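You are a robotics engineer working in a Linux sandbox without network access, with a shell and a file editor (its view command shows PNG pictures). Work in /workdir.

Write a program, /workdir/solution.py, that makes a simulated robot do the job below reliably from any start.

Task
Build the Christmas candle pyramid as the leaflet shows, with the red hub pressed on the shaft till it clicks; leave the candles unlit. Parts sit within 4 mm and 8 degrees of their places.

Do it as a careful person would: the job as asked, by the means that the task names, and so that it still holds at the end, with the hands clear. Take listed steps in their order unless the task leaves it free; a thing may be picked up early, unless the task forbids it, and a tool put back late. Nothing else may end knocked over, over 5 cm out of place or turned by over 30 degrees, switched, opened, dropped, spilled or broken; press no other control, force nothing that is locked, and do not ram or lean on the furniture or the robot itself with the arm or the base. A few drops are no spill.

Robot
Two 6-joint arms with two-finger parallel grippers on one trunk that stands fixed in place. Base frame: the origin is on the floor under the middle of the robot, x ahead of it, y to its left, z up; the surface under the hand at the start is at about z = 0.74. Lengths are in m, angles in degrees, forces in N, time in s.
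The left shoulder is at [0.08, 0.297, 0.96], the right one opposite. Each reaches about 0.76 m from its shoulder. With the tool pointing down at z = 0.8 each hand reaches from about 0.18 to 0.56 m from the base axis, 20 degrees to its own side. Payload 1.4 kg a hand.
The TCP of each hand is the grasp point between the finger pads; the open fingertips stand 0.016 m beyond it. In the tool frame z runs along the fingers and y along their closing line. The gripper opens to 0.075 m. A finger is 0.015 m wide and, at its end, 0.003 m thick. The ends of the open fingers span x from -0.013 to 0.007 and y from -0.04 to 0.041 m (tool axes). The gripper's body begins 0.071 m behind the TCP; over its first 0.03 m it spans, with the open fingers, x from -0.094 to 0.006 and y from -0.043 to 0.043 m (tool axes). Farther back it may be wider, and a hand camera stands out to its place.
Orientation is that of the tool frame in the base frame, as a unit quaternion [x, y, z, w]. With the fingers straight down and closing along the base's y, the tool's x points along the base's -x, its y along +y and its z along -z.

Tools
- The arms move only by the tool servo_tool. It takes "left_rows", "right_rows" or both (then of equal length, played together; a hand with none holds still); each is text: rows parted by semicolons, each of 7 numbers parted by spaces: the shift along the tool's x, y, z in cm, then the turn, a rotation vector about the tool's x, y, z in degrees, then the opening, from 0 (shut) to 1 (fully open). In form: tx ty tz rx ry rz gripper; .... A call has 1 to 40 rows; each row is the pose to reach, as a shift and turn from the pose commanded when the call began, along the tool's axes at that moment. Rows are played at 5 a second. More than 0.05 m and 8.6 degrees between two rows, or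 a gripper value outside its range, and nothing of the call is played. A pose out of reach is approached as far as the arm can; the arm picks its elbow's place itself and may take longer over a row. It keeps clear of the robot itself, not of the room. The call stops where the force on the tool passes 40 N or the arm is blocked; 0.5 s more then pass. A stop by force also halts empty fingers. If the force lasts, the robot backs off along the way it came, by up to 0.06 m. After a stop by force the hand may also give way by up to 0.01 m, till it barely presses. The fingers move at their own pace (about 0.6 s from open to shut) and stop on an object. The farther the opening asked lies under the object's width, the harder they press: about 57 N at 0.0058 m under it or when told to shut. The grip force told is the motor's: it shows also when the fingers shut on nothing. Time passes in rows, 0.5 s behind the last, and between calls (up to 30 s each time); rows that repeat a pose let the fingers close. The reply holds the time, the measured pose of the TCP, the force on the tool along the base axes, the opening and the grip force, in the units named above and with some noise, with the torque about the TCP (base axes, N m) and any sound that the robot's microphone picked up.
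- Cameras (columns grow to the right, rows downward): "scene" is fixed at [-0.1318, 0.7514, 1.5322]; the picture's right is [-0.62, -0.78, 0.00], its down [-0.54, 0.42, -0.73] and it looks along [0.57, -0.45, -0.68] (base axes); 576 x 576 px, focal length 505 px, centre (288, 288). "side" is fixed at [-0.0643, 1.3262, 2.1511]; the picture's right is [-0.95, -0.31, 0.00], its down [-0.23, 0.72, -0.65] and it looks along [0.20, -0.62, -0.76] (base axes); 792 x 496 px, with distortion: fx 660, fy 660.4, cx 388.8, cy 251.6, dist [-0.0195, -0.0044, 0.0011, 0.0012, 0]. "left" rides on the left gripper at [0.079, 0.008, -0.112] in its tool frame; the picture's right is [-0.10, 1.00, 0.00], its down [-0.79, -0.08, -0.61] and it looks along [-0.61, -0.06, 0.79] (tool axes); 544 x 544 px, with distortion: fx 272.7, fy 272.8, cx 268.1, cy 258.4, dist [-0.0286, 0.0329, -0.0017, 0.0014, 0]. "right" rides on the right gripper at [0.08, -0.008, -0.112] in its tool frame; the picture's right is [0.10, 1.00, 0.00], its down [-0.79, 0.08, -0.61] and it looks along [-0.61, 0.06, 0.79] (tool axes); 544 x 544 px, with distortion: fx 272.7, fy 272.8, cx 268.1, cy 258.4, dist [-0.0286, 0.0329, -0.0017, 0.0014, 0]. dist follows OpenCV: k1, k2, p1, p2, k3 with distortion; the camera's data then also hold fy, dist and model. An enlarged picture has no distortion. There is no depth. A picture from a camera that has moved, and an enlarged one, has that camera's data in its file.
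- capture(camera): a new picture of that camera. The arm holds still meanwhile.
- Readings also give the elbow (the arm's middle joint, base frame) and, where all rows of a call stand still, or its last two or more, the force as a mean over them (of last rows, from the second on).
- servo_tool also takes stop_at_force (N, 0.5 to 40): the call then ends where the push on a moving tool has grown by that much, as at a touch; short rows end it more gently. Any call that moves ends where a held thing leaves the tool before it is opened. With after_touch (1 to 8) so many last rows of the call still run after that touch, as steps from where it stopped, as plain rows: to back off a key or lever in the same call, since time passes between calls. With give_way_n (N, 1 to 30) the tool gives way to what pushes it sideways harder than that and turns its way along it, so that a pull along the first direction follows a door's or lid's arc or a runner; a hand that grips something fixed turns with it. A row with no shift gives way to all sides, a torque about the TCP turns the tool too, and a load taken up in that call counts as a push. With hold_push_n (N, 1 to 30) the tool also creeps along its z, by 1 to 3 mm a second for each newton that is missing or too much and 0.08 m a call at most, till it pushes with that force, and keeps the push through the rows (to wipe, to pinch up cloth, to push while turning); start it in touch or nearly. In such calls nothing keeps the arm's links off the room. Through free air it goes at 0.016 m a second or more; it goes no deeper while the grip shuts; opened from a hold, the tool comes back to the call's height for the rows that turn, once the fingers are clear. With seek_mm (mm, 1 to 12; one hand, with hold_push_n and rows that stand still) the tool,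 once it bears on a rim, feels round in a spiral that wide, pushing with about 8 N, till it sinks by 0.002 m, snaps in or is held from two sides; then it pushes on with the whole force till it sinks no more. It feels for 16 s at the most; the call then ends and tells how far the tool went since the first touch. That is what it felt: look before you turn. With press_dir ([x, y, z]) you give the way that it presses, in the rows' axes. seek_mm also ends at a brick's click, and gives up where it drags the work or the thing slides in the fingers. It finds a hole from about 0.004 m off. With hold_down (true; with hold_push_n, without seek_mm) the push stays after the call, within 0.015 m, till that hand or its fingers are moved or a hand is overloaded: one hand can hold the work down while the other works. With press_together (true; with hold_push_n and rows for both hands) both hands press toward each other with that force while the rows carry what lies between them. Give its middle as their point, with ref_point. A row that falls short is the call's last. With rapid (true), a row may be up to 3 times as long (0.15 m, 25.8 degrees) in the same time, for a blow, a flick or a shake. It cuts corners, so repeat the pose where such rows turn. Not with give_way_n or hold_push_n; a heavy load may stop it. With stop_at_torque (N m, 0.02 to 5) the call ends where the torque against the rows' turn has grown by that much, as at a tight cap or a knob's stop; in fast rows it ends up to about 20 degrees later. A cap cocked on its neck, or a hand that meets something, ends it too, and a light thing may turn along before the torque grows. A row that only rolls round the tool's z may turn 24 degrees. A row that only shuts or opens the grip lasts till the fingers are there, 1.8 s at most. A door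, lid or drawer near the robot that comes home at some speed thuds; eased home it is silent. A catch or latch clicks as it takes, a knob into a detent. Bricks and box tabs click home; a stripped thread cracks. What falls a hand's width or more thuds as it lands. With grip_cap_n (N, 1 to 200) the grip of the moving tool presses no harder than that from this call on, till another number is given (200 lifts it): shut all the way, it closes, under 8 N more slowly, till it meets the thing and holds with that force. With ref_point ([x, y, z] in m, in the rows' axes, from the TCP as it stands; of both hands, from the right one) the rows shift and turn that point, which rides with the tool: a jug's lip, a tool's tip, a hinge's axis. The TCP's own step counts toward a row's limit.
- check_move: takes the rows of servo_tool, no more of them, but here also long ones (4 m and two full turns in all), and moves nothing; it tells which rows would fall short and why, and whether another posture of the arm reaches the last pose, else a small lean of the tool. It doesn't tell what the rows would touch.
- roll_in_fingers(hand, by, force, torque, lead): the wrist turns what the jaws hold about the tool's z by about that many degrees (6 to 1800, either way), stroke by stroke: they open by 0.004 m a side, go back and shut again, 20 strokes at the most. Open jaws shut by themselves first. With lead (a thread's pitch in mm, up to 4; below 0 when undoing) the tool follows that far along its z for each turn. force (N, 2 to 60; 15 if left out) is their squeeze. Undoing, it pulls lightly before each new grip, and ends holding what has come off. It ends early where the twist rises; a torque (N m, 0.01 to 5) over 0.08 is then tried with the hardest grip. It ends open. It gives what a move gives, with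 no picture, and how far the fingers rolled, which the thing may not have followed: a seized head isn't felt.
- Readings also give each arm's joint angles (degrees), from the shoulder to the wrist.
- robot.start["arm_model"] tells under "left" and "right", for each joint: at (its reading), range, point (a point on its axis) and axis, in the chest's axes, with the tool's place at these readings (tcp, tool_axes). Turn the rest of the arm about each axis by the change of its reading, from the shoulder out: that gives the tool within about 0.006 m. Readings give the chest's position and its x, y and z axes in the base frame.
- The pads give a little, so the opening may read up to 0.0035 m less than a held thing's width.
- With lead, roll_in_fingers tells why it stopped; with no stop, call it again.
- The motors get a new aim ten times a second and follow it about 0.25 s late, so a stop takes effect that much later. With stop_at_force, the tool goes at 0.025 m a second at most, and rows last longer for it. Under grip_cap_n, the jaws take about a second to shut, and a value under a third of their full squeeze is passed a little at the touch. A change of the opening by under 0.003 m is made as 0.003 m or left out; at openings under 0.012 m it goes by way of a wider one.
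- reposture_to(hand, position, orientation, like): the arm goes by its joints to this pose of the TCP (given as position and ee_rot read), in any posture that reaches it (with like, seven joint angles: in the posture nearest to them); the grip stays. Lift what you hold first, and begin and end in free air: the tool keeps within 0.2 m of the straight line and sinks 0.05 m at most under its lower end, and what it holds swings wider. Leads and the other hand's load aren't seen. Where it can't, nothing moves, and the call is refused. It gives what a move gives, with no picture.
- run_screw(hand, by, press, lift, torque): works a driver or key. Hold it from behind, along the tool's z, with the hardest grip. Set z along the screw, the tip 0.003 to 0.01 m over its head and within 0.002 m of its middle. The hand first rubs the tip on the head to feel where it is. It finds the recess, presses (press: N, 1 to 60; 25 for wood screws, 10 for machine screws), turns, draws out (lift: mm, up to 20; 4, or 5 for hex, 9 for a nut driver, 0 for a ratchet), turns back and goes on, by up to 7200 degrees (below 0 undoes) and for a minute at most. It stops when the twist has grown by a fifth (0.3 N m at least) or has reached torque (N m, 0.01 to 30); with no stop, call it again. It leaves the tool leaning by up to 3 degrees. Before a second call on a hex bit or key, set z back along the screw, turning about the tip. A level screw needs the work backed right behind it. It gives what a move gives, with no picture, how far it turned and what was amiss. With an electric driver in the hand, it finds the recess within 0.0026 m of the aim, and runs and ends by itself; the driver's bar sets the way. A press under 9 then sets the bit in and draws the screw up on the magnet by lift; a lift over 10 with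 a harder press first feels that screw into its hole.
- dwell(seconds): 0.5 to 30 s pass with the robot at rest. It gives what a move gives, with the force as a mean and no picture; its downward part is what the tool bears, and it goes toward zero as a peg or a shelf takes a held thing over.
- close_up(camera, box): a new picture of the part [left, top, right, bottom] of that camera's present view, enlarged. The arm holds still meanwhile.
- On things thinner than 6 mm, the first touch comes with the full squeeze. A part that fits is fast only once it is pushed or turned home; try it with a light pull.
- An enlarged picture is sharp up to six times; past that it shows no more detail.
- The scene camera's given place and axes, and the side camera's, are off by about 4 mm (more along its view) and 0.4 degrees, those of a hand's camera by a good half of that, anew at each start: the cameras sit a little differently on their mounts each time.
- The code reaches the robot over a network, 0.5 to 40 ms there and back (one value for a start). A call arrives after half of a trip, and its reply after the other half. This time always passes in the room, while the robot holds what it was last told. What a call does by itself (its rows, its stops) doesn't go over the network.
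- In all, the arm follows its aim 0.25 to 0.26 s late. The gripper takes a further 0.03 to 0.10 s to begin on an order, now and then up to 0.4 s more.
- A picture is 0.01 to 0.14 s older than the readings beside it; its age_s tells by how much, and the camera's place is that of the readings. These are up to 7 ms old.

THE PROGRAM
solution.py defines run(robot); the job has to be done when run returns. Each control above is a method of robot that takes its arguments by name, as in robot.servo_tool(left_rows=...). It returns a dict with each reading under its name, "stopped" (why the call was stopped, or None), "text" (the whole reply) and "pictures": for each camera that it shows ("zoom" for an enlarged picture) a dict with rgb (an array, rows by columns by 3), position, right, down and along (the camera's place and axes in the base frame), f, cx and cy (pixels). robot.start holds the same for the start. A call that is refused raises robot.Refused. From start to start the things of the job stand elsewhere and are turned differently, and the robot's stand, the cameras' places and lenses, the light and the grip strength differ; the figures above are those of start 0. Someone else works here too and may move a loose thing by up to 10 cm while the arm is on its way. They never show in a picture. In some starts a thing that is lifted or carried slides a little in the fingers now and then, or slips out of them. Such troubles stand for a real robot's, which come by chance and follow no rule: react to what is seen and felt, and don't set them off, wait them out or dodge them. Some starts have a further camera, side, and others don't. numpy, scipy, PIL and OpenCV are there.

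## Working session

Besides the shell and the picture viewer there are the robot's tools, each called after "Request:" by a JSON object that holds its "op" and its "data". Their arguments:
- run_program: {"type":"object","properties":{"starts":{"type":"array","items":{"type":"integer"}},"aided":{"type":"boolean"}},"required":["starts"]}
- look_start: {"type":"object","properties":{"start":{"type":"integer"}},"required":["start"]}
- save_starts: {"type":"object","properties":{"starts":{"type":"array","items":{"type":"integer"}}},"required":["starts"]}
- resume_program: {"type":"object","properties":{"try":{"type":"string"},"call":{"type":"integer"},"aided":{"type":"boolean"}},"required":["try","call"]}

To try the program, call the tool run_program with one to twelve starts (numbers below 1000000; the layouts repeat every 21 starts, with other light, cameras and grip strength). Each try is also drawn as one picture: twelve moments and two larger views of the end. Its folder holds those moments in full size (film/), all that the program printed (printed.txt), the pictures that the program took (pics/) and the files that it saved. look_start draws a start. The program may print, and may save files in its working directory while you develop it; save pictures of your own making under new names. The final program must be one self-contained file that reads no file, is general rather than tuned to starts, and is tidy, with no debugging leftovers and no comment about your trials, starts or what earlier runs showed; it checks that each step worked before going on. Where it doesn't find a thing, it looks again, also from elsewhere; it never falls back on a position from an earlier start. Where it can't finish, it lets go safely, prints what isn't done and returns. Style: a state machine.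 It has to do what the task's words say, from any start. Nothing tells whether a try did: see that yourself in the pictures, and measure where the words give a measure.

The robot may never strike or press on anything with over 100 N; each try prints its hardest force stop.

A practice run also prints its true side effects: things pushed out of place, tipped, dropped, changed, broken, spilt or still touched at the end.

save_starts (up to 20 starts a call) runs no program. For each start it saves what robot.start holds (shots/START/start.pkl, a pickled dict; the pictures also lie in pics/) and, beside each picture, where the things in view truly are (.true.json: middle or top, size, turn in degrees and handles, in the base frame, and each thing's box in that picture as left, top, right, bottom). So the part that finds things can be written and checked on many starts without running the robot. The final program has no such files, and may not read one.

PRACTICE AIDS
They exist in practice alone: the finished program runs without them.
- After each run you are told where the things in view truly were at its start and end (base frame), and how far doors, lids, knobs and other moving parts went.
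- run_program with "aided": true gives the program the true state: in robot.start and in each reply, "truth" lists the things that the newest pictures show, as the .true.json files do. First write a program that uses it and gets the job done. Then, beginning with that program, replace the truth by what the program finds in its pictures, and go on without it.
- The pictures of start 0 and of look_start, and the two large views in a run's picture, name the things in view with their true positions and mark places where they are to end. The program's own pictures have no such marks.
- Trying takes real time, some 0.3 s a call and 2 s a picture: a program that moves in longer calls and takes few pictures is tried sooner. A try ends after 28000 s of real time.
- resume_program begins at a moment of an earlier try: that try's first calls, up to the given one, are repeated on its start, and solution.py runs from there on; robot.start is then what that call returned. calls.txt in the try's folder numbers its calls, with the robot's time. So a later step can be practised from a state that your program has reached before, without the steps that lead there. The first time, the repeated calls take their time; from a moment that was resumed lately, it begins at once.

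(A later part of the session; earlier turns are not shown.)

Request:
{"op": "run_program", "data": {"starts": [84,92,97,95,99,102,86,87,88,89,90,98]}}

```text
start 84: the program ran to its end; ended at 1382 s after 1249 calls; force stops 1, the hardest at 56 N; side effects: none; picture: runs/036_start84/film.png
truly, at the start (base frame, m): eight-sided pyramid base middle [0.52, 0.21, 0.758], turned -90.0 degrees; white turntable middle [0.565, -0.109, 0.84], turned -90.0 degrees; wooden snowman middle [0.294, 0.41, 0.769], turned 92.0 degrees; wooden fir tree middle [0.34, 0.473, 0.782], turned 13.0 degrees; wooden fir tree middle [0.314, 0.17, 0.782], turned 150.0 degrees; turned pillar middle [0.432, 0.072, 0.819], turned -90.0 degrees; turned pillar middle [0.432, 0.026, 0.819], turned -90.0 degrees; turned pillar middle [0.432, -0.02, 0.819], turned -90.0 degrees; turned pillar middle [0.432, -0.066, 0.819], turned -90.0 degrees; top cross middle [0.565, 0.018, 0.761], turned -90.0 degrees; fan paddle middle [0.433, 0.53, 0.771], turned -90.0 degrees; fan paddle middle [0.354, 0.597, 0.749], turned -87.0 degrees; fan paddle middle [0.454, 0.395, 0.756], turned -12.0 degrees; fan paddle middle [0.569, 0.53, 0.771], turned -90.0 degrees; fan paddle middle [0.569, 0.455, 0.771], turned -90.0 degrees; fan paddle middle [0.569, 0.38, 0.771], turned -90.0 degrees
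truly, at the end (base frame, m): eight-sided pyramid base middle [0.526, 0.206, 0.758], turned -88.0 degrees; white turntable middle [0.527, 0.206, 0.845], turned -90.0 degrees; wooden snowman middle [0.492, 0.206, 0.8], turned -90.0 degrees; wooden fir tree middle [0.544, 0.236, 0.804], turned 68.0 degrees; wooden fir tree middle [0.544, 0.175, 0.805], turned 77.0 degrees; turned pillar middle [0.577, 0.26, 0.824], turned -74.0 degrees; turned pillar middle [0.473, 0.257, 0.824], turned -48.0 degrees; turned pillar middle [0.476, 0.153, 0.824], turned -48.0 degrees; turned pillar middle [0.58, 0.156, 0.824], turned -43.0 degrees; top cross middle [0.527, 0.206, 0.894], turned -88.0 degrees; fan paddle middle [0.589, 0.17, 0.94], turned -120.0 degrees; fan paddle middle [0.526, 0.134, 0.94], turned 179.0 degrees; fan paddle middle [0.464, 0.171, 0.94], turned 120.0 degrees; fan paddle middle [0.527, 0.278, 0.94], turned -1.0 degrees; fan paddle middle [0.465, 0.243, 0.94], turned 60.0 degrees; fan paddle middle [0.589, 0.242, 0.94], turned -60.0 degrees
The pyramid is built.
seated 20 troubles 3 calls 1249

start 92: the program ran to its end; ended at 1287 s after 1122 calls; force stops 0; side effects: none; picture: runs/036_start92/film.png
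truly, at the start (base frame, m): eight-sided pyramid base middle [0.556, 0.038, 0.758], turned -90.0 degrees; white turntable middle [0.622, -0.301, 0.84], turned -90.0 degrees; wooden snowman middle [0.368, 0.128, 0.778], turned -153.0 degrees; wooden fir tree middle [0.352, 0.215, 0.773], turned 20.0 degrees; wooden fir tree middle [0.374, 0.04, 0.782], turned -69.0 degrees; turned pillar middle [0.489, -0.12, 0.819], turned -90.0 degrees; turned pillar middle [0.489, -0.166, 0.819], turned -90.0 degrees; turned pillar middle [0.489, -0.212, 0.819], turned -90.0 degrees; turned pillar middle [0.489, -0.258, 0.819], turned -90.0 degrees; top cross middle [0.622, -0.174, 0.761], turned -90.0 degrees; fan paddle middle [0.489, 0.338, 0.771], turned -90.0 degrees; fan paddle middle [0.353, 0.307, 0.752], turned -66.0 degrees; fan paddle middle [0.489, 0.188, 0.771], turned -90.0 degrees; fan paddle middle [0.662, 0.386, 0.754], turned 88.0 degrees; fan paddle middle [0.625, 0.263, 0.771], turned -90.0 degrees; fan paddle middle [0.625, 0.188, 0.771], turned -90.0 degrees
truly, at the end (base frame, m): eight-sided pyramid base middle [0.561, 0.044, 0.758], turned -86.0 degrees; white turntable middle [0.561, 0.044, 0.845], turned -87.0 degrees; wooden snowman middle [0.526, 0.043, 0.801], turned -85.0 degrees; wooden fir tree middle [0.577, 0.076, 0.804], turned 2.0 degrees; wooden fir tree middle [0.58, 0.015, 0.804], turned -99.0 degrees; turned pillar middle [0.609, 0.1, 0.824], turned -69.0 degrees; turned pillar middle [0.617, -0.004, 0.824], turned -97.0 degrees; turned pillar middle [0.505, 0.092, 0.824], turned -40.0 degrees; turned pillar middle [0.513, -0.011, 0.824], turned -63.0 degrees; top cross middle [0.561, 0.045, 0.894], turned -86.0 degrees; fan paddle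 middle [0.565, -0.028, 0.94], turned -177.0 degrees; fan paddle middle [0.501, 0.005, 0.94], turned 123.0 degrees; fan paddle middle [0.625, 0.012, 0.94], turned -117.0 degrees; fan paddle middle [0.621, 0.083, 0.94], turned -57.0 degrees; fan paddle middle [0.497, 0.077, 0.94], turned 63.0 degrees; fan paddle middle [0.557, 0.116, 0.94], turned 3.0 degrees
The pyramid is built.
seated 20 troubles 0 calls 1122

start 97: the program ran to its end; ended at 1500 s after 1287 calls; force stops 0; side effects: none; picture: runs/036_start97/film.png
truly, at the start (base frame, m): eight-sided pyramid base middle [0.571, 0.108, 0.758], turned -88.0 degrees; white turntable middle [0.629, -0.209, 0.84], turned -88.0 degrees; wooden snowman middle [0.407, 0.158, 0.781], turned -88.0 degrees; wooden fir tree middle [0.351, 0.414, 0.782], turned 114.0 degrees; wooden fir tree middle [0.368, 0.017, 0.782], turned 108.0 degrees; turned pillar middle [0.488, -0.033, 0.819], turned -88.0 degrees; turned pillar middle [0.49, -0.079, 0.819], turned -88.0 degrees; turned pillar middle [0.492, -0.125, 0.819], turned -88.0 degrees; turned pillar middle [0.494, -0.171, 0.819], turned -88.0 degrees; top cross middle [0.623, -0.082, 0.761], turned -88.0 degrees; fan paddle middle [0.407, 0.507, 0.756], turned -25.0 degrees; fan paddle middle [0.474, 0.349, 0.771], turned -88.0 degrees; fan paddle middle [0.338, 0.285, 0.752], turned -65.0 degrees; fan paddle middle [0.607, 0.43, 0.771], turned -88.0 degrees; fan paddle middle [0.642, 0.355, 0.762], turned -98.0 degrees; fan paddle middle [0.538, 0.258, 0.761], turned 40.0 degrees
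truly, at the end (base frame, m): eight-sided pyramid base middle [0.571, 0.107, 0.758], turned -86.0 degrees; white turntable middle [0.573, 0.107, 0.845], turned -111.0 degrees; wooden snowman middle [0.54, 0.12, 0.801], turned -110.0 degrees; wooden fir tree middle [0.599, 0.129, 0.804], turned 99.0 degrees; wooden fir tree middle [0.578, 0.073, 0.804], turned 83.0 degrees; turned pillar middle [0.627, 0.059, 0.824], turned -32.0 degrees; turned pillar middle [0.62, 0.163, 0.824], turned -51.0 degrees; turned pillar middle [0.516, 0.156, 0.824], turned -41.0 degrees; turned pillar middle [0.523, 0.052, 0.824], turned -50.0 degrees; top cross middle [0.572, 0.107, 0.894], turned -86.0 degrees; fan paddle middle [0.549, 0.04, 0.94], turned 160.0 degrees; fan paddle middle [0.598, 0.174, 0.939], turned -20.0 degrees; fan paddle middle [0.619, 0.052, 0.939], turned -140.0 degrees; fan paddle middle [0.644, 0.119, 0.939], turned -80.0 degrees; fan paddle middle [0.527, 0.162, 0.94], turned 40.0 degrees; fan paddle middle [0.538, 0.258, 0.761], turned 40.0 degrees
Not done: paddle (1). Last trouble: no grip brings the paddle to its place.
seated 19 troubles 10 calls 1287

start 95: the program ran to its end; ended at 1153 s after 1002 calls; force stops 0; side effects: none; picture: runs/036_start95/film.png
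truly, at the start (base frame, m): eight-sided pyramid base middle [0.518, 0.162, 0.758], turned -92.0 degrees; white turntable middle [0.553, -0.159, 0.84], turned -92.0 degrees; wooden snowman middle [0.358, 0.223, 0.781], turned -92.0 degrees; wooden fir tree middle [0.422, 0.276, 0.761], turned -106.0 degrees; wooden fir tree middle [0.357, 0.167, 0.785], turned -92.0 degrees; turned pillar middle [0.426, 0.027, 0.819], turned -92.0 degrees; turned pillar middle [0.424, -0.019, 0.819], turned -92.0 degrees; turned pillar middle [0.423, -0.065, 0.819], turned -92.0 degrees; turned pillar middle [0.421, -0.111, 0.819], turned -92.0 degrees; top cross middle [0.557, -0.032, 0.761], turned -92.0 degrees; fan paddle middle [0.442, 0.484, 0.771], turned -92.0 degrees; fan paddle middle [0.328, 0.402, 0.753], turned -159.0 degrees; fan paddle middle [0.449, 0.391, 0.768], turned -45.0 degrees; fan paddle middle [0.578, 0.48, 0.771], turned -92.0 degrees; fan paddle middle [0.6, 0.41, 0.764], turned -98.0 degrees; fan paddle middle [0.573, 0.33, 0.771], turned -92.0 degrees
truly, at the end (base frame, m): eight-sided pyramid base middle [0.514, 0.162, 0.758], turned -90.0 degrees; white turntable middle [0.514, 0.162, 0.845], turned -89.0 degrees; wooden snowman middle [0.479, 0.161, 0.801], turned -87.0 degrees; wooden fir tree middle [0.532, 0.132, 0.804], turned -56.0 degrees; wooden fir tree middle [0.531, 0.193, 0.804], turned -67.0 degrees; turned pillar middle [0.462, 0.213, 0.824], turned -53.0 degrees; turned pillar middle [0.566, 0.214, 0.824], turned -21.0 degrees; turned pillar middle [0.462, 0.109, 0.824], turned -83.0 degrees; turned pillar middle [0.566, 0.109, 0.824], turned -63.0 degrees; top cross middle [0.515, 0.161, 0.894], turned -90.0 degrees; fan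 paddle middle [0.578, 0.128, 0.94], turned -118.0 degrees; fan paddle middle [0.451, 0.195, 0.94], turned 62.0 degrees; fan paddle middle [0.512, 0.234, 0.94], turned 2.0 degrees; fan paddle middle [0.517, 0.09, 0.94], turned -178.0 degrees; fan paddle middle [0.575, 0.2, 0.94], turned -58.0 degrees; fan paddle middle [0.453, 0.124, 0.94], turned 122.0 degrees
The pyramid is built.
seated 20 troubles 0 calls 1002

start 99: the program ran to its end; ended at 1328 s after 1153 calls; force stops 0; side effects: none; picture: runs/036_start99/film.png
truly, at the start (base frame, m): eight-sided pyramid base middle [0.52, 0.11, 0.758], turned -90.0 degrees; white turntable middle [0.565, -0.209, 0.84], turned -90.0 degrees; wooden snowman middle [0.294, 0.174, 0.769], turned -13.0 degrees; wooden fir tree middle [0.295, 0.273, 0.773], turned 72.0 degrees; wooden fir tree middle [0.288, 0.105, 0.752], turned -132.0 degrees; turned pillar middle [0.432, -0.028, 0.819], turned -90.0 degrees; turned pillar middle [0.432, -0.074, 0.819], turned -90.0 degrees; turned pillar middle [0.432, -0.12, 0.819], turned -90.0 degrees; turned pillar middle [0.432, -0.166, 0.819], turned -90.0 degrees; top cross middle [0.565, -0.082, 0.761], turned -90.0 degrees; fan paddle middle [0.36, 0.464, 0.765], turned 48.0 degrees; fan paddle middle [0.432, 0.355, 0.771], turned -90.0 degrees; fan paddle middle [0.432, 0.28, 0.771], turned -90.0 degrees; fan paddle middle [0.568, 0.43, 0.771], turned -90.0 degrees; fan paddle middle [0.568, 0.355, 0.771], turned -90.0 degrees; fan paddle middle [0.589, 0.285, 0.767], turned -71.0 degrees
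truly, at the end (base frame, m): eight-sided pyramid base middle [0.515, 0.111, 0.758], turned -88.0 degrees; white turntable middle [0.515, 0.111, 0.845], turned -85.0 degrees; wooden snowman middle [0.479, 0.107, 0.801], turned -85.0 degrees; wooden fir tree middle [0.529, 0.143, 0.805], turned 101.0 degrees; wooden fir tree middle [0.535, 0.082, 0.804], turned 151.0 degrees; turned pillar middle [0.564, 0.165, 0.824], turned -70.0 degrees; turned pillar middle [0.465, 0.057, 0.824], turned -89.0 degrees; turned pillar middle [0.461, 0.161, 0.824], turned -66.0 degrees; turned pillar middle [0.568, 0.061, 0.824], turned -74.0 degrees; top cross middle [0.514, 0.111, 0.894], turned -88.0 degrees; fan paddle middle [0.511, 0.182, 0.94], turned 3.0 degrees; fan paddle middle [0.575, 0.149, 0.94], turned -57.0 degrees; fan paddle middle [0.579, 0.078, 0.94], turned -117.0 degrees; fan paddle middle [0.451, 0.144, 0.94], turned 63.0 degrees; fan paddle middle [0.518, 0.039, 0.94], turned -177.0 degrees; fan paddle middle [0.454, 0.072, 0.939], turned 123.0 degrees
The pyramid is built.
seated 20 troubles 4 calls 1153

start 102: the program ran to its end; ended at 1491 s after 1219 calls; force stops 0; side effects: none; picture: runs/036_start102/film.png
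truly, at the start (base frame, m): eight-sided pyramid base middle [0.57, 0.06, 0.758], turned -90.0 degrees; white turntable middle [0.615, -0.259, 0.84], turned -90.0 degrees; wooden snowman middle [0.364, 0.377, 0.778], turned 36.0 degrees; wooden fir tree middle [0.336, 0.134, 0.773], turned 179.0 degrees; wooden fir tree middle [0.347, 0.053, 0.773], turned 54.0 degrees; turned pillar middle [0.482, -0.078, 0.819], turned -90.0 degrees; turned pillar middle [0.482, -0.124, 0.819], turned -90.0 degrees; turned pillar middle [0.482, -0.17, 0.819], turned -90.0 degrees; turned pillar middle [0.482, -0.216, 0.819], turned -90.0 degrees; top cross middle [0.615, -0.132, 0.761], turned -90.0 degrees; fan paddle middle [0.472, 0.391, 0.772], turned 80.0 degrees; fan paddle middle [0.483, 0.305, 0.771], turned -90.0 degrees; fan paddle middle [0.483, 0.23, 0.771], turned -90.0 degrees; fan paddle middle [0.619, 0.38, 0.771], turned -90.0 degrees; fan paddle middle [0.619, 0.305, 0.771], turned -90.0 degrees; fan paddle middle [0.619, 0.23, 0.771], turned -90.0 degrees
truly, at the end (base frame, m): eight-sided pyramid base middle [0.57, 0.064, 0.758], turned -85.0 degrees; white turntable middle [0.57, 0.064, 0.845], turned -88.0 degrees; wooden snowman middle [0.535, 0.063, 0.801], turned -82.0 degrees; wooden fir tree middle [0.588, 0.034, 0.804], turned 172.0 degrees; wooden fir tree middle [0.587, 0.095, 0.805], turned 78.0 degrees; turned pillar middle [0.627, 0.017, 0.824], turned -81.0 degrees; turned pillar middle [0.617, 0.121, 0.824], turned -50.0 degrees; turned pillar middle [0.523, 0.008, 0.824], turned -70.0 degrees; turned pillar middle [0.514, 0.112, 0.824], turned -50.0 degrees; top cross middle [0.57, 0.064, 0.894], turned 5.0 degrees; fan paddle middle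 [0.508, 0.099, 0.94], turned 61.0 degrees; fan paddle middle [0.632, 0.1, 0.94], turned -59.0 degrees; fan paddle middle [0.633, 0.028, 0.94], turned -119.0 degrees; fan paddle middle [0.571, -0.008, 0.939], turned -179.0 degrees; fan paddle middle [0.57, 0.135, 0.94], turned 1.0 degrees; fan paddle middle [0.508, 0.027, 0.94], turned 121.0 degrees
The pyramid is built.
seated 20 troubles 2 calls 1219

start 86: the program ran to its end; ended at 1214 s after 1055 calls; force stops 0; side effects: none; picture: runs/036_start86/film.png
truly, at the start (base frame, m): eight-sided pyramid base middle [0.526, 0.065, 0.758], turned -89.0 degrees; white turntable middle [0.579, -0.253, 0.84], turned -89.0 degrees; wooden snowman middle [0.289, 0.277, 0.769], turned -111.0 degrees; wooden fir tree middle [0.362, 0.116, 0.785], turned -22.0 degrees; wooden fir tree middle [0.326, 0.004, 0.782], turned -3.0 degrees; turned pillar middle [0.441, -0.076, 0.819], turned -89.0 degrees; turned pillar middle [0.442, -0.122, 0.819], turned -89.0 degrees; turned pillar middle [0.444, -0.168, 0.819], turned -89.0 degrees; turned pillar middle [0.445, -0.214, 0.819], turned -89.0 degrees; top cross middle [0.576, -0.126, 0.761], turned -89.0 degrees; fan paddle middle [0.384, 0.391, 0.771], turned -48.0 degrees; fan paddle middle [0.432, 0.307, 0.771], turned -89.0 degrees; fan paddle middle [0.434, 0.232, 0.771], turned -89.0 degrees; fan paddle middle [0.566, 0.386, 0.771], turned -89.0 degrees; fan paddle middle [0.568, 0.311, 0.771], turned -89.0 degrees; fan paddle middle [0.57, 0.236, 0.771], turned -89.0 degrees
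truly, at the end (base frame, m): eight-sided pyramid base middle [0.525, 0.059, 0.758], turned -87.0 degrees; white turntable middle [0.526, 0.059, 0.845], turned -83.0 degrees; wooden snowman middle [0.491, 0.055, 0.8], turned -77.0 degrees; wooden fir tree middle [0.539, 0.091, 0.804], turned -9.0 degrees; wooden fir tree middle [0.546, 0.031, 0.804], turned -24.0 degrees; turned pillar middle [0.58, 0.01, 0.824], turned -102.0 degrees; turned pillar middle [0.574, 0.114, 0.824], turned -49.0 degrees; turned pillar middle [0.47, 0.108, 0.824], turned -74.0 degrees; turned pillar middle [0.476, 0.004, 0.824], turned -96.0 degrees; top cross middle [0.525, 0.059, 0.894], turned -87.0 degrees; fan paddle middle [0.467, 0.017, 0.94], turned 126.0 degrees; fan paddle middle [0.591, 0.03, 0.94], turned -114.0 degrees; fan paddle middle [0.46, 0.088, 0.94], turned 66.0 degrees; fan paddle middle [0.518, 0.13, 0.94], turned 6.0 degrees; fan paddle middle [0.533, -0.012, 0.94], turned -174.0 degrees; fan paddle middle [0.584, 0.101, 0.94], turned -54.0 degrees
The pyramid is built.
seated 20 troubles 0 calls 1055

start 87: the program ran to its end; ended at 1427 s after 1314 calls; force stops 1, the hardest at 40 N; side effects: none; picture: runs/036_start87/film.png
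truly, at the start (base frame, m): eight-sided pyramid base middle [0.566, 0.218, 0.758], turned -90.0 degrees; white turntable middle [0.612, -0.101, 0.84], turned -90.0 degrees; wooden snowman middle [0.508, 0.439, 0.778], turned 148.0 degrees; wooden fir tree middle [0.37, 0.534, 0.782], turned -152.0 degrees; wooden fir tree middle [0.377, -0.04, 0.782], turned -35.0 degrees; turned pillar middle [0.479, 0.079, 0.819], turned -90.0 degrees; turned pillar middle [0.479, 0.033, 0.819], turned -90.0 degrees; turned pillar middle [0.479, -0.013, 0.819], turned -90.0 degrees; turned pillar middle [0.479, -0.059, 0.819], turned -90.0 degrees; top cross middle [0.612, 0.026, 0.761], turned -90.0 degrees; fan paddle middle [0.478, 0.537, 0.771], turned -90.0 degrees; fan paddle middle [0.351, 0.397, 0.751], turned -171.0 degrees; fan paddle middle [0.478, 0.387, 0.771], turned -90.0 degrees; fan paddle middle [0.614, 0.538, 0.771], turned -90.0 degrees; fan paddle middle [0.614, 0.463, 0.771], turned -90.0 degrees; fan paddle middle [0.614, 0.388, 0.771], turned -90.0 degrees
truly, at the end (base frame, m): eight-sided pyramid base middle [0.561, 0.216, 0.758], turned -90.0 degrees; white turntable middle [0.562, 0.216, 0.845], turned -88.0 degrees; wooden snowman middle [0.527, 0.215, 0.801], turned -88.0 degrees; wooden fir tree middle [0.578, 0.247, 0.804], turned -162.0 degrees; wooden fir tree middle [0.58, 0.186, 0.804], turned -5.0 degrees; turned pillar middle [0.509, 0.164, 0.824], turned -100.0 degrees; turned pillar middle [0.614, 0.268, 0.824], turned -102.0 degrees; turned pillar middle [0.613, 0.164, 0.824], turned -87.0 degrees; turned pillar middle [0.51, 0.268, 0.824], turned -45.0 degrees; top cross middle [0.562, 0.216, 0.894], turned -90.0 degrees; fan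 paddle middle [0.567, 0.144, 0.939], turned -176.0 degrees; fan paddle middle [0.557, 0.287, 0.94], turned 4.0 degrees; fan paddle middle [0.627, 0.185, 0.939], turned -116.0 degrees; fan paddle middle [0.503, 0.175, 0.94], turned 124.0 degrees; fan paddle middle [0.498, 0.247, 0.94], turned 64.0 degrees; fan paddle middle [0.622, 0.256, 0.94], turned -56.0 degrees
The pyramid is built.
seated 20 troubles 2 calls 1314

start 88: the program ran to its end; ended at 1361 s after 1152 calls; force stops 0; side effects: none; picture: runs/036_start88/film.png
truly, at the start (base frame, m): eight-sided pyramid base middle [0.579, 0.066, 0.758], turned -90.0 degrees; white turntable middle [0.625, -0.253, 0.84], turned -90.0 degrees; wooden snowman middle [0.335, 0.15, 0.769], turned 55.0 degrees; wooden fir tree middle [0.38, 0.205, 0.782], turned -103.0 degrees; wooden fir tree middle [0.373, -0.109, 0.782], turned 100.0 degrees; turned pillar middle [0.492, -0.073, 0.819], turned -90.0 degrees; turned pillar middle [0.492, -0.119, 0.819], turned -90.0 degrees; turned pillar middle [0.492, -0.165, 0.819], turned -90.0 degrees; turned pillar middle [0.492, -0.211, 0.819], turned -90.0 degrees; top cross middle [0.625, -0.126, 0.761], turned -90.0 degrees; fan paddle middle [0.411, 0.41, 0.754], turned -3.0 degrees; fan paddle middle [0.49, 0.31, 0.771], turned -90.0 degrees; fan paddle middle [0.491, 0.235, 0.771], turned -90.0 degrees; fan paddle middle [0.631, 0.407, 0.762], turned 73.0 degrees; fan paddle middle [0.626, 0.311, 0.771], turned -90.0 degrees; fan paddle middle [0.627, 0.236, 0.771], turned -90.0 degrees
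truly, at the end (base frame, m): eight-sided pyramid base middle [0.582, 0.056, 0.758], turned -94.0 degrees; white turntable middle [0.582, 0.056, 0.845], turned -94.0 degrees; wooden snowman middle [0.547, 0.058, 0.801], turned -89.0 degrees; wooden fir tree middle [0.602, 0.085, 0.804], turned 95.0 degrees; wooden fir tree middle [0.598, 0.024, 0.804], turned 100.0 degrees; turned pillar middle [0.639, 0.103, 0.824], turned -80.0 degrees; turned pillar middle [0.526, 0.007, 0.824], turned -87.0 degrees; turned pillar middle [0.535, 0.111, 0.824], turned -65.0 degrees; turned pillar middle [0.63, 0.0, 0.824], turned -104.0 degrees; top cross middle [0.583, 0.055, 0.894], turned -94.0 degrees; fan paddle middle [0.646, 0.089, 0.94], turned -63.0 degrees; fan paddle middle [0.579, -0.016, 0.94], turned 177.0 degrees; fan paddle middle [0.519, 0.022, 0.94], turned 117.0 degrees; fan paddle middle [0.522, 0.094, 0.94], turned 57.0 degrees; fan paddle middle [0.643, 0.017, 0.939], turned -123.0 degrees; fan paddle middle [0.586, 0.127, 0.94], turned -3.0 degrees
The pyramid is built.
seated 20 troubles 0 calls 1152

start 89: the program ran to its end; ended at 1187 s after 1095 calls; force stops 0; side effects: none; picture: runs/036_start89/film.png
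truly, at the start (base frame, m): eight-sided pyramid base middle [0.526, 0.054, 0.758], turned -91.0 degrees; white turntable middle [0.568, -0.265, 0.84], turned -91.0 degrees; wooden snowman middle [0.344, 0.27, 0.778], turned 106.0 degrees; wooden fir tree middle [0.29, 0.253, 0.773], turned -1.0 degrees; wooden fir tree middle [0.305, 0.034, 0.773], turned 158.0 degrees; turned pillar middle [0.436, -0.083, 0.819], turned -91.0 degrees; turned pillar middle [0.436, -0.129, 0.819], turned -91.0 degrees; turned pillar middle [0.436, -0.175, 0.819], turned -91.0 degrees; turned pillar middle [0.435, -0.221, 0.819], turned -91.0 degrees; top cross middle [0.569, -0.138, 0.761], turned -91.0 degrees; fan paddle middle [0.441, 0.375, 0.771], turned -91.0 degrees; fan paddle middle [0.44, 0.3, 0.771], turned -91.0 degrees; fan paddle middle [0.317, 0.157, 0.753], turned 148.0 degrees; fan paddle middle [0.577, 0.374, 0.771], turned -91.0 degrees; fan paddle middle [0.576, 0.299, 0.771], turned -91.0 degrees; fan paddle middle [0.576, 0.224, 0.771], turned -91.0 degrees
truly, at the end (base frame, m): eight-sided pyramid base middle [0.526, 0.044, 0.758], turned -90.0 degrees; white turntable middle [0.527, 0.043, 0.845], turned -91.0 degrees; wooden snowman middle [0.492, 0.044, 0.8], turned -89.0 degrees; wooden fir tree middle [0.544, 0.073, 0.805], turned 29.0 degrees; wooden fir tree middle [0.544, 0.013, 0.804], turned 161.0 degrees; turned pillar middle [0.578, -0.008, 0.824], turned -89.0 degrees; turned pillar middle [0.579, 0.096, 0.824], turned -45.0 degrees; turned pillar middle [0.474, 0.096, 0.824], turned -83.0 degrees; turned pillar middle [0.474, -0.008, 0.824], turned -76.0 degrees; top cross middle [0.527, 0.044, 0.894], turned -91.0 degrees; fan paddle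 middle [0.59, 0.077, 0.94], turned -62.0 degrees; fan paddle middle [0.524, -0.029, 0.939], turned 178.0 degrees; fan paddle middle [0.464, 0.008, 0.94], turned 118.0 degrees; fan paddle middle [0.466, 0.081, 0.94], turned 58.0 degrees; fan paddle middle [0.529, 0.115, 0.94], turned -2.0 degrees; fan paddle middle [0.588, 0.005, 0.94], turned -122.0 degrees
The pyramid is built.
seated 20 troubles 0 calls 1095

start 90: the program ran to its end; ended at 1425 s after 1221 calls; force stops 0; side effects: none; picture: runs/036_start90/film.png
truly, at the start (base frame, m): eight-sided pyramid base middle [0.57, 0.16, 0.758], turned -90.0 degrees; white turntable middle [0.615, -0.159, 0.84], turned -90.0 degrees; wooden snowman middle [0.338, 0.232, 0.769], turned -125.0 degrees; wooden fir tree middle [0.369, 0.319, 0.782], turned -43.0 degrees; wooden fir tree middle [0.386, -0.074, 0.782], turned 1.0 degrees; turned pillar middle [0.482, 0.022, 0.819], turned -90.0 degrees; turned pillar middle [0.482, -0.024, 0.819], turned -90.0 degrees; turned pillar middle [0.482, -0.07, 0.819], turned -90.0 degrees; turned pillar middle [0.482, -0.116, 0.819], turned -90.0 degrees; top cross middle [0.615, -0.032, 0.761], turned -90.0 degrees; fan paddle middle [0.483, 0.48, 0.771], turned -90.0 degrees; fan paddle middle [0.323, 0.446, 0.745], turned -35.0 degrees; fan paddle middle [0.483, 0.33, 0.771], turned -90.0 degrees; fan paddle middle [0.635, 0.495, 0.762], turned 65.0 degrees; fan paddle middle [0.619, 0.405, 0.771], turned -90.0 degrees; fan paddle middle [0.461, 0.397, 0.77], turned -93.0 degrees
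truly, at the end (base frame, m): eight-sided pyramid base middle [0.572, 0.152, 0.758], turned -88.0 degrees; white turntable middle [0.572, 0.152, 0.845], turned -92.0 degrees; wooden snowman middle [0.537, 0.152, 0.8], turned -89.0 degrees; wooden fir tree middle [0.588, 0.121, 0.804], turned -143.0 degrees; wooden fir tree middle [0.59, 0.181, 0.804], turned -130.0 degrees; turned pillar middle [0.626, 0.101, 0.824], turned -31.0 degrees; turned pillar middle [0.522, 0.098, 0.824], turned -59.0 degrees; turned pillar middle [0.623, 0.206, 0.824], turned -74.0 degrees; turned pillar middle [0.518, 0.202, 0.824], turned -35.0 degrees; top cross middle [0.572, 0.152, 0.894], turned -88.0 degrees; fan paddle middle [0.51, 0.115, 0.94], turned 121.0 degrees; fan paddle middle [0.573, 0.08, 0.94], turned -179.0 degrees; fan paddle middle [0.509, 0.187, 0.94], turned 61.0 degrees; fan paddle middle [0.634, 0.188, 0.94], turned -59.0 degrees; fan paddle middle [0.571, 0.223, 0.94], turned 1.0 degrees; fan paddle middle [0.634, 0.116, 0.94], turned -119.0 degrees
The pyramid is built.
seated 20 troubles 1 calls 1221

start 98: the program ran to its end; ended at 1258 s after 1102 calls; force stops 0; side effects: none; picture: runs/036_start98/film.png
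truly, at the start (base frame, m): eight-sided pyramid base middle [0.57, 0.16, 0.758], turned -90.0 degrees; white turntable middle [0.615, -0.159, 0.84], turned -90.0 degrees; wooden snowman middle [0.408, 0.216, 0.781], turned -90.0 degrees; wooden fir tree middle [0.348, 0.248, 0.773], turned 102.0 degrees; wooden fir tree middle [0.348, 0.05, 0.773], turned 84.0 degrees; turned pillar middle [0.482, 0.022, 0.819], turned -90.0 degrees; turned pillar middle [0.482, -0.024, 0.819], turned -90.0 degrees; turned pillar middle [0.482, -0.07, 0.819], turned -90.0 degrees; turned pillar middle [0.482, -0.116, 0.819], turned -90.0 degrees; top cross middle [0.615, -0.032, 0.761], turned -90.0 degrees; fan paddle middle [0.393, 0.559, 0.756], turned 26.0 degrees; fan paddle middle [0.458, 0.342, 0.761], turned -176.0 degrees; fan paddle middle [0.389, 0.432, 0.756], turned 179.0 degrees; fan paddle middle [0.619, 0.48, 0.771], turned -90.0 degrees; fan paddle middle [0.619, 0.405, 0.771], turned -90.0 degrees; fan paddle middle [0.619, 0.33, 0.771], turned -90.0 degrees
truly, at the end (base frame, m): eight-sided pyramid base middle [0.562, 0.166, 0.758], turned -87.0 degrees; white turntable middle [0.562, 0.166, 0.845], turned -85.0 degrees; wooden snowman middle [0.527, 0.163, 0.8], turned -82.0 degrees; wooden fir tree middle [0.577, 0.198, 0.804], turned 119.0 degrees; wooden fir tree middle [0.582, 0.138, 0.804], turned -163.0 degrees; turned pillar middle [0.611, 0.221, 0.824], turned -102.0 degrees; turned pillar middle [0.513, 0.111, 0.824], turned -76.0 degrees; turned pillar middle [0.617, 0.117, 0.824], turned -70.0 degrees; turned pillar middle [0.507, 0.216, 0.824], turned -62.0 degrees; top cross middle [0.563, 0.166, 0.894], turned -87.0 degrees; fan paddle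 middle [0.496, 0.195, 0.94], turned 67.0 degrees; fan paddle middle [0.555, 0.238, 0.94], turned 6.0 degrees; fan paddle middle [0.62, 0.209, 0.94], turned -54.0 degrees; fan paddle middle [0.628, 0.137, 0.94], turned -114.0 degrees; fan paddle middle [0.504, 0.124, 0.94], turned 126.0 degrees; fan paddle middle [0.57, 0.095, 0.939], turned -174.0 degrees
The pyramid is built.
seated 20 troubles 0 calls 1102
```

```bash
cd /workdir && mkdir -p dev/old/r036 && cp src/* dev/old/r036/ && for r in runs/036_*; do echo "--- $r"; awk '/^== /{st=$2" "$4} /^   route/{rt=$2} /^!! /{print st, rt, substr($0,11,140)}' $r/dev.txt; done
```

```text
--- runs/036_start102
take 366 cross  Stopped('stopped in row 6 (right hand): the held thing left the tool; the commanded pose is now the measured one') 
hand_over 1037 paddle  Lost('the paddle is not where it was') 
--- runs/036_start84
put 156 tree  Lost('the turntable is not where it was') 
put 222 tree  NoWay('out of reach') 
steer 548 candle  Stopped('stopped in row 30 (left hand): the force on the tool passed its limit at 56 N (the readings are from after the stop); the commande
--- runs/036_start86
--- runs/036_start87
take 724 hub  Lost('the hub is not where it was') 
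take 1106 paddle  Stopped('stopped in row 1 (left hand): the force on the tool passed its limit at 40 N (the readings are from after the stop); the commanded
--- runs/036_start88
--- runs/036_start89
--- runs/036_start90
steer 443 candle  Stopped('stopped in row 14 (left hand): the held thing left the tool; the commanded pose is now the measured one') 
--- runs/036_start92
--- runs/036_start95
--- runs/036_start97
plan 928 paddle  NoWay('no grip brings the paddle to its place') 
plan 971 paddle  NoWay('no grip brings the paddle to its place') 
plan 1009 paddle  NoWay('no grip brings the paddle to its place') 
plan 1048 paddle  NoWay('no grip brings the paddle to its place') 
plan 1087 paddle  NoWay('no grip brings the paddle to its place') 
plan 1126 paddle  NoWay('no grip brings the paddle to its place') 
plan 1169 paddle  NoWay('no grip brings the paddle to its place') 
plan 1207 paddle  NoWay('no grip brings the paddle to its place') 
plan 1246 paddle  NoWay('no grip brings the paddle to its place') 
plan 1285 paddle  NoWay('no grip brings the paddle to its place') 
--- runs/036_start98
--- runs/036_start99
hand_over 180 tree  Lost('the tree is not where it was') 
hand_over 192 tree  Lost('the tree is not where it was') 
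put 1049 paddle  NoWay('no free way') 
put 1057 paddle  NoWay('no free way') 
```

```bash
cd /workdir && cat src/k_job.py
```

```text
# ---------------------------------------------------------------------------------------------
# The job as a state machine. Each state is a method that returns the next state.
# ---------------------------------------------------------------------------------------------

Step = collections.namedtuple('Step', 'name seats pivot')
LOOSELY = vec(2.3, 2.3, 1.4, 1.8, 1.8, 1.8)
MOST_STATES, MOST_TROUBLES, MOST_TROUBLES_IN_A_ROW = 700, 40, 9


class Job:
    def __init__(self, robot):
        self.robot, self.world = robot, World(robot)
        self.hands = Hands(self.world)
        self.base, self.turntable, self.snowman, self.cross, self.hub = (
            self.world.named(name)[0] for name in ('base', 'turntable', 'snowman', 'cross', 'hub'))
        base, turntable = self.base, self.turntable

        def seats(carrier, radius, angles, z, *sizes):
            return [Seat(carrier, pose(polar(radius * MM, angle * DEG, z * MM), rz(angle * DEG)), *sizes) for angle in angles]

        self.steps = [Step('turntable', seats(base, 0, [0], 6, 12), None),
                      Step('snowman', seats(turntable, 35, [180], 16, 7), turntable),
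                      Step('tree', seats(turntable, 35, [60, -60], 16, 7), turntable),
                      Step('pillar', seats(base, 73.5, [45, -45, 135, -135], 8, 10), None),
                      Step('cross', seats(base, 0, [0], 133, 12, 2, 56), None),
                      Step('candle', seats(base, 85, [0, 90, -90, 180], 6, 12), base),
                      Step('hub', seats(turntable, 0, [30], 165, 15, 6), turntable),
                      Step('paddle', seats(self.hub, 19, range(0, 360, 60), 7, 13), turntable)]
        self.step, self.route, self.trouble, self.motion = None, NO_ROUTE, None, None
        self.shaken, self.heading, self.most_seated = False, None, 0
        self.tries, self.troubles, self.surveys = collections.Counter(), 0, 0

    def run(self, state=None):
        state = state or self.survey
        for _ in range(MOST_STATES):
            log('==', state.__name__, 'call', self.robot.n, 'cpu %.0f' % time.process_time())
            try:
                state = state()
            except Exception as trouble:
                log('!! trouble', repr(trouble), '' if isinstance(trouble, (Blocked, Lost)) else __import__('traceback').format_exc())
                self.trouble, self.troubles, self.shaken = trouble, self.troubles + 1, self.shaken or not isinstance(trouble, NoWay)
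                state = self.recover if self.troubles < MOST_TROUBLES and self.may('recover', MOST_TROUBLES_IN_A_ROW) else None
            if state is None:
                break
        self.finish()

    def may(self, what, most):
        """Counts a try at something since the last part was seated. Returns whether it is allowed."""
        self.tries[what] += 1
        return self.tries[what] <= most

    def free_seats(self, step):
        return [seat for seat in step.seats if not any(part.seat is seat for part in self.world.parts)]

    # ----- finding the parts

    def survey(self):
        """Looks over the whole kit, checks what is known of each part and searches for the others."""
        world, views = self.world, []
        left, right = world.arms
        if not world.things:
            right.glide(right.stand @ pose((0.27, -0.22, 1.02), tool_axes(0, 0)), 30 * MM)
        for arm in world.arms:
            if arm.gain is None and arm is right:
                right.anchor = left.stand @ pose(right.root)
                right.moved_to(right.reading)
            if arm.gain is None:
                world.find_tray(arm)
            else:
                arm.forget()
            stations = [(spot + world.rng.normal(0, 0.015, 2) * bool(self.surveys), slant + world.rng.normal(0, 0.15, 2) * bool(self.surveys), spin)
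                        for spot, slant, spin in STATIONS[arm.side]]
            taken = world.tour(arm, stations, 0.35)
            if len(taken) < len(stations):
                world.find_tray(arm)
                taken = world.tour(arm, stations, 0.35)
            views += taken
        unchecked = [thing for thing in world.things if not world.holder(thing)]
        for _ in range(4):
            for thing in sorted(unchecked, key=lambda thing: len(thing.chain())):
                if all(part.known for part in thing.chain()):
                    unchecked.remove(thing)
                    self.check(thing, views)
            self.search_seats(views)
            if len(world.things) == len(world.parts) and not unchecked:
                break
            world.find(views, *WHOLE_KIT)
        self.shaken = False
        self.surveys += 1
        return self.survey if len(world.things) < len(world.parts) and self.may('search', 1) else self.choose

    def check(self, thing, views):
        """What has been built is given up only after a closer look. While it sits, it stays where it was measured."""
        def sits():
            return not thing.seat or self.fixed(thing) or thing.seat.takes(thing, LOOSELY)

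        if thing is self.turntable and thing.seat:
            self.world.find_turn(thing, self.hub, views)
        measured = thing.local
        shown = self.world.confirm(thing, thing.T, views, True)
        if not (shown and sits()) and (thing.seat or len(self.world.riders(thing)) > 1):
            shown = self.hands.examine(thing)
            log('   examined', thing.kind.name, shown, thing.seat and thing.seat.miss(thing) / vec(MM, MM, MM, DEG, DEG, DEG))
        elif thing.seat:
            thing.local = measured
        if not shown:
            thing.lose()
        elif not sits():
            thing.unseat()

    def fixed(self, thing):
        """Whether later parts sit on the thing, and so show that it sits well, or shut it in."""
        if thing.kind.name in ('pillar', 'tree', 'snowman'):
            return bool(self.cross.seat)
        return thing in (self.turntable, self.cross, self.hub) and self.hub.fast or len(self.world.riders(thing)) > 1

    def search_seats(self, views):
        """A part that has slipped from the fingers may have fallen into its place."""
        for step in self.steps:
            for seat in self.free_seats(step):
                if not (seat.carrier.seat or seat.carrier is self.base and self.base.known):
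                    continue
                loose = [part for part in self.world.named(step.name) if not part.parent]
                part = next((part for part in loose if part.known and seat.takes(part, LOOSELY)), None) or next(
                    (part for part in loose if not part.known), None)
                known = part and part.known
                if known or part and self.world.confirm(part, seat.T, views, False, 0.42):
                    shown = self.hands.examine(part)
                    part.known = shown or known
                    if shown:
                        part.attach(seat.carrier, part.covariance)
                        part.seat = seat
                        if not (seat.takes(part, 1.15) or self.fixed(part) and seat.takes(part, vec(2, 2, 1.2, 2, 2, 99))):
                            part.unseat()

    # ----- the leaflet's steps

    def choose(self):
        """Takes up the first step that isn't done."""
        world, base = self.world, self.base
        seated = sum(bool(part.seat) for part in world.parts)
        if seated > self.most_seated:
            self.most_seated, self.tries = seated, collections.Counter()
            for arm in world.arms:
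                arm.shyness /= 2
        if self.shaken:
            return self.survey
        self.step = next((step for step in self.steps if self.free_seats(step)), None)
        if self.hub.seat and not self.hub.fast:
            return self.press
        if self.step is None:
            return self.inspect
        if self.step.name not in ('hub', 'paddle') and not self.tries['turn'] and not world.loads() and base.known:
            twist = 0 if self.heading is None else wrap(yaw_of(base.T) - self.heading)
            if abs(twist) > 12 * DEG and self.may('turn back', 3):
                self.motion = base, -twist, np.zeros(3)
                return self.steer
            if base.T[0, 3] > 18 * MM and self.may('shift', 2):
                self.motion = base, 0.0, vec(0, np.clip(base.T[1, 3], -20 * MM, 20 * MM), 0) - base.T[:3, 3] * (1, 1, 0)
                return self.steer
        return self.plan

    def router(self, tight=False):
        """Parts that lie on the base come first, and so do seats at the back, as the parts in front would be in the way."""
        world, step = self.world, self.step
        things = [thing for thing in world.named(step.name) if thing.known and not thing.seat]
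        if not things or not all(part.known for part in step.seats[0].carrier.chain()):
            raise NoWay('not in sight: ' + ', '.join(part.kind.name for part in world.parts if not part.known))
        things = ([thing for thing in things if world.holder(thing)]
                  or [thing for thing in things if norm((thing.middle - self.base.middle)[:2]) < 100 * MM and thing.failures < 4]
                  or [thing for thing in things if not buried(world, thing)] or things)
        seats = self.free_seats(step)
        if step.name in ('pillar', 'tree'):
            farthest = max(seat.T[0, 3] for seat in seats)
            seats = [seat for seat in seats if seat.T[0, 3] > farthest - 40 * MM]
        return Router(world, things, seats[:1] if step.name == 'candle' else seats, step.pivot or self.base, self.route, tight)

    def plan(self):
        """Chooses how the next part gets to its seat. The longer that takes, the less it asks of a route."""
        world, step = self.world, self.step
        if step.name == 'snowman' and self.snowman.known:
            self.hands.study(self.snowman)
        t0 = time.time()  # dev
        span = 0 if not step.pivot else 90 if step.pivot is self.base else 45 if step.name == 'hub' else 180
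        turns = [turn * DEG for turn in range(15 - span, span, 15) if turn]
        good = GOOD - max(self.tries['pass'] + self.tries['turn'] - 2, 0) * MM
        route = self.router().best(turns, good)
        if not route.score or route.score < 3 * MM and not world.loads():
            tight = self.router(tight=True).best(turns, good)
            route = tight if tight.score > 1.4 * route.score else route
        log('   route', step.name, '%.1f' % (route.score * 1000), [(g.arm.side, round(math.acos(-g.G[2, 2]) / DEG), np.round(apply(g.G, (-.003, 0, .006)) * 1000)) for g in route.grips], 'turn %.0f' % (route.turn / DEG), '%.1fs' % (time.time() - t0))
        if not route.score:
            raise NoWay('no grip brings the %s to its place' % step.name)
        self.route = route
        if route.turn and not (route.grips and (world.loads() or self.router().spoils(route))):
            self.tries['turn'] += 1
            self.motion = step.pivot, route.turn, np.zeros(3)
            return self.steer
        return self.take if not world.holder(route.thing) else self.hand_over if route.grips else self.put

    def steer(self):
        """Turns the rotor or the base, or shifts the base, stroke by stroke."""
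        world = self.world
        carrier, turn, shift = self.motion
        handles = world.riders(self.hub) if carrier is self.turntable and self.hub.fast else [carrier]
        handle, grip, share = stroke(world, handles, carrier, turn, shift)
        if not grip:
            raise NoWay('the %s cannot be moved' % carrier.kind.name)
        log('   stroke', carrier.kind.name, handle.kind.name, grip.arm.side, 'lean %.0f' % (math.acos(-grip.G[2, 2]) / DEG), 'at', grip.G[:3, 3] * 1000, '%.0f' % (turn / DEG), shift * 1000, 'share %.2f' % share, '%.1f' % (grip.score * 1000))
        before = carrier.T
        if carrier is self.base and self.heading is None:
            self.heading = yaw_of(before)
        self.hands.steer(handle, carrier, grip, turn * share, shift * share)
        moved = gap(before, carrier.T)
        log('   moved', moved[:3] * 1000, moved[3:] / DEG)
        self.motion = carrier, turn and turn - moved[5], shift * (1 - share)
        more = abs(self.motion[1]) > 7 * DEG or share < 1 and np.any(shift)
        return self.steer if more and self.may('stroke', 12) else self.plan if world.loads() else self.choose

    def take(self):
        thing, grip = self.route.thing, self.route.grips[0]
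        thing.misses.append(grip.G)
        self.hands.take(thing, grip)
        thing.misses.clear()
        return self.plan

    def hand_over(self):
        self.tries['pass'] += 1
        self.hands.hand_over(self.route.thing, self.route.grips[1], self.route.posture)
        return self.plan

    def put(self):
        """The cross slides down the shaft, over its shoulder, before it meets the pillars."""
        thing, guides = self.route.thing, []
        arm = self.world.holder(thing)
        score, seat, T = self.router().seating(0.0)
        log('   put', arm.side, 'lean %.0f' % (math.acos(-T[2, 2]) / DEG), seat.T[:3, 3] * 1000, '%.1f' % (score * 1000))
        if thing is self.cross:
            axes = (inv(self.turntable.T) @ seat.T)[:3, :3]
            guides = [Seat(self.turntable, pose(EZ * z * MM, axes), 8, 5.5) for z in (172, 156)]
        clicks = arm.clicks
        self.hands.put(arm, guides + [seat], T)
        self.hub.fast |= thing is self.hub and arm.clicks > clicks
        return self.plan if arm.held else self.verify

    def verify(self):
        """A part that doesn't sit well is taken out and put in again."""
        thing = self.route.thing
        if thing is self.snowman:
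            self.hands.study(thing)
        if not (thing.fast or thing.seat.takes(thing) or self.hands.examine(thing) and thing.seat.takes(thing, 1.15)) and self.may('again', 4):
            thing.unseat()
        return self.choose

    def press(self):
        grip = pressing_grip(self.world, self.hub)
        if not grip or not self.may('press', 4):
            raise NoWay('the hub cannot be pressed home')
        clicks = grip.arm.clicks
        try:
            self.hands.press(self.hub, grip)
        finally:
            self.hub.fast = grip.arm.clicks > clicks
        self.hub.fast |= self.tries['press'] > 1 and self.hub.seat.miss(self.hub)[2] > -0.7 * MM
        if self.hub.fast:
            self.hub.local = inv(self.turntable.T) @ self.hub.seat.goal(self.hub)
        return self.choose

    def inspect(self):
        """Brings the snowman to the front and looks everything over once more."""
        turn = -yaw_of(self.turntable.local)
        if abs(turn) > 5 * DEG and self.may('front', 3):
            self.motion = self.turntable, turn, np.zeros(3)
            return self.steer
        return self.survey if self.may('inspect', 1) else None

    # ----- troubles and the end

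    def recover(self):
        """Frees the hands. A part that is still in one is kept, unless it can't be made out or fails again and again."""
        self.hands.get_free(self.trouble)
        if self.route.thing:
            self.route.thing.failures += 1
        for arm in self.world.arms:
            if arm.held:
                if not self.hands.regain(arm) or not arm.held.failures % 4:
                    return self.lay_down
                if not isinstance(self.trouble, Lost) or self.trouble.thing is arm.held:
                    return self.plan
        return self.survey

    def lay_down(self):
        self.hands.lay_down(next(arm for arm in self.world.arms if arm.held))
        return self.survey

    def finish(self):
        """Empties the hands, takes them away and tells what isn't done."""
        for arm in self.world.arms:
            if arm.held:
                    self.hands.lay_down(arm)
            for arm in self.world.arms:
                arm.held = None
            self.hands.get_free(self.trouble)
        for arm in self.world.arms:
                self.world.park(arm)
        undone = ['%s (%d)' % (step.name, len(self.free_seats(step))) for step in self.steps if self.free_seats(step)]
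        undone += ['pressing the hub'] * (not self.hub.fast)
        print('Not done: %s. Last trouble: %s.' % (', '.join(undone), self.trouble) if undone else 'The pyramid is built.')


def run(robot):
    Job(robot).run()
```

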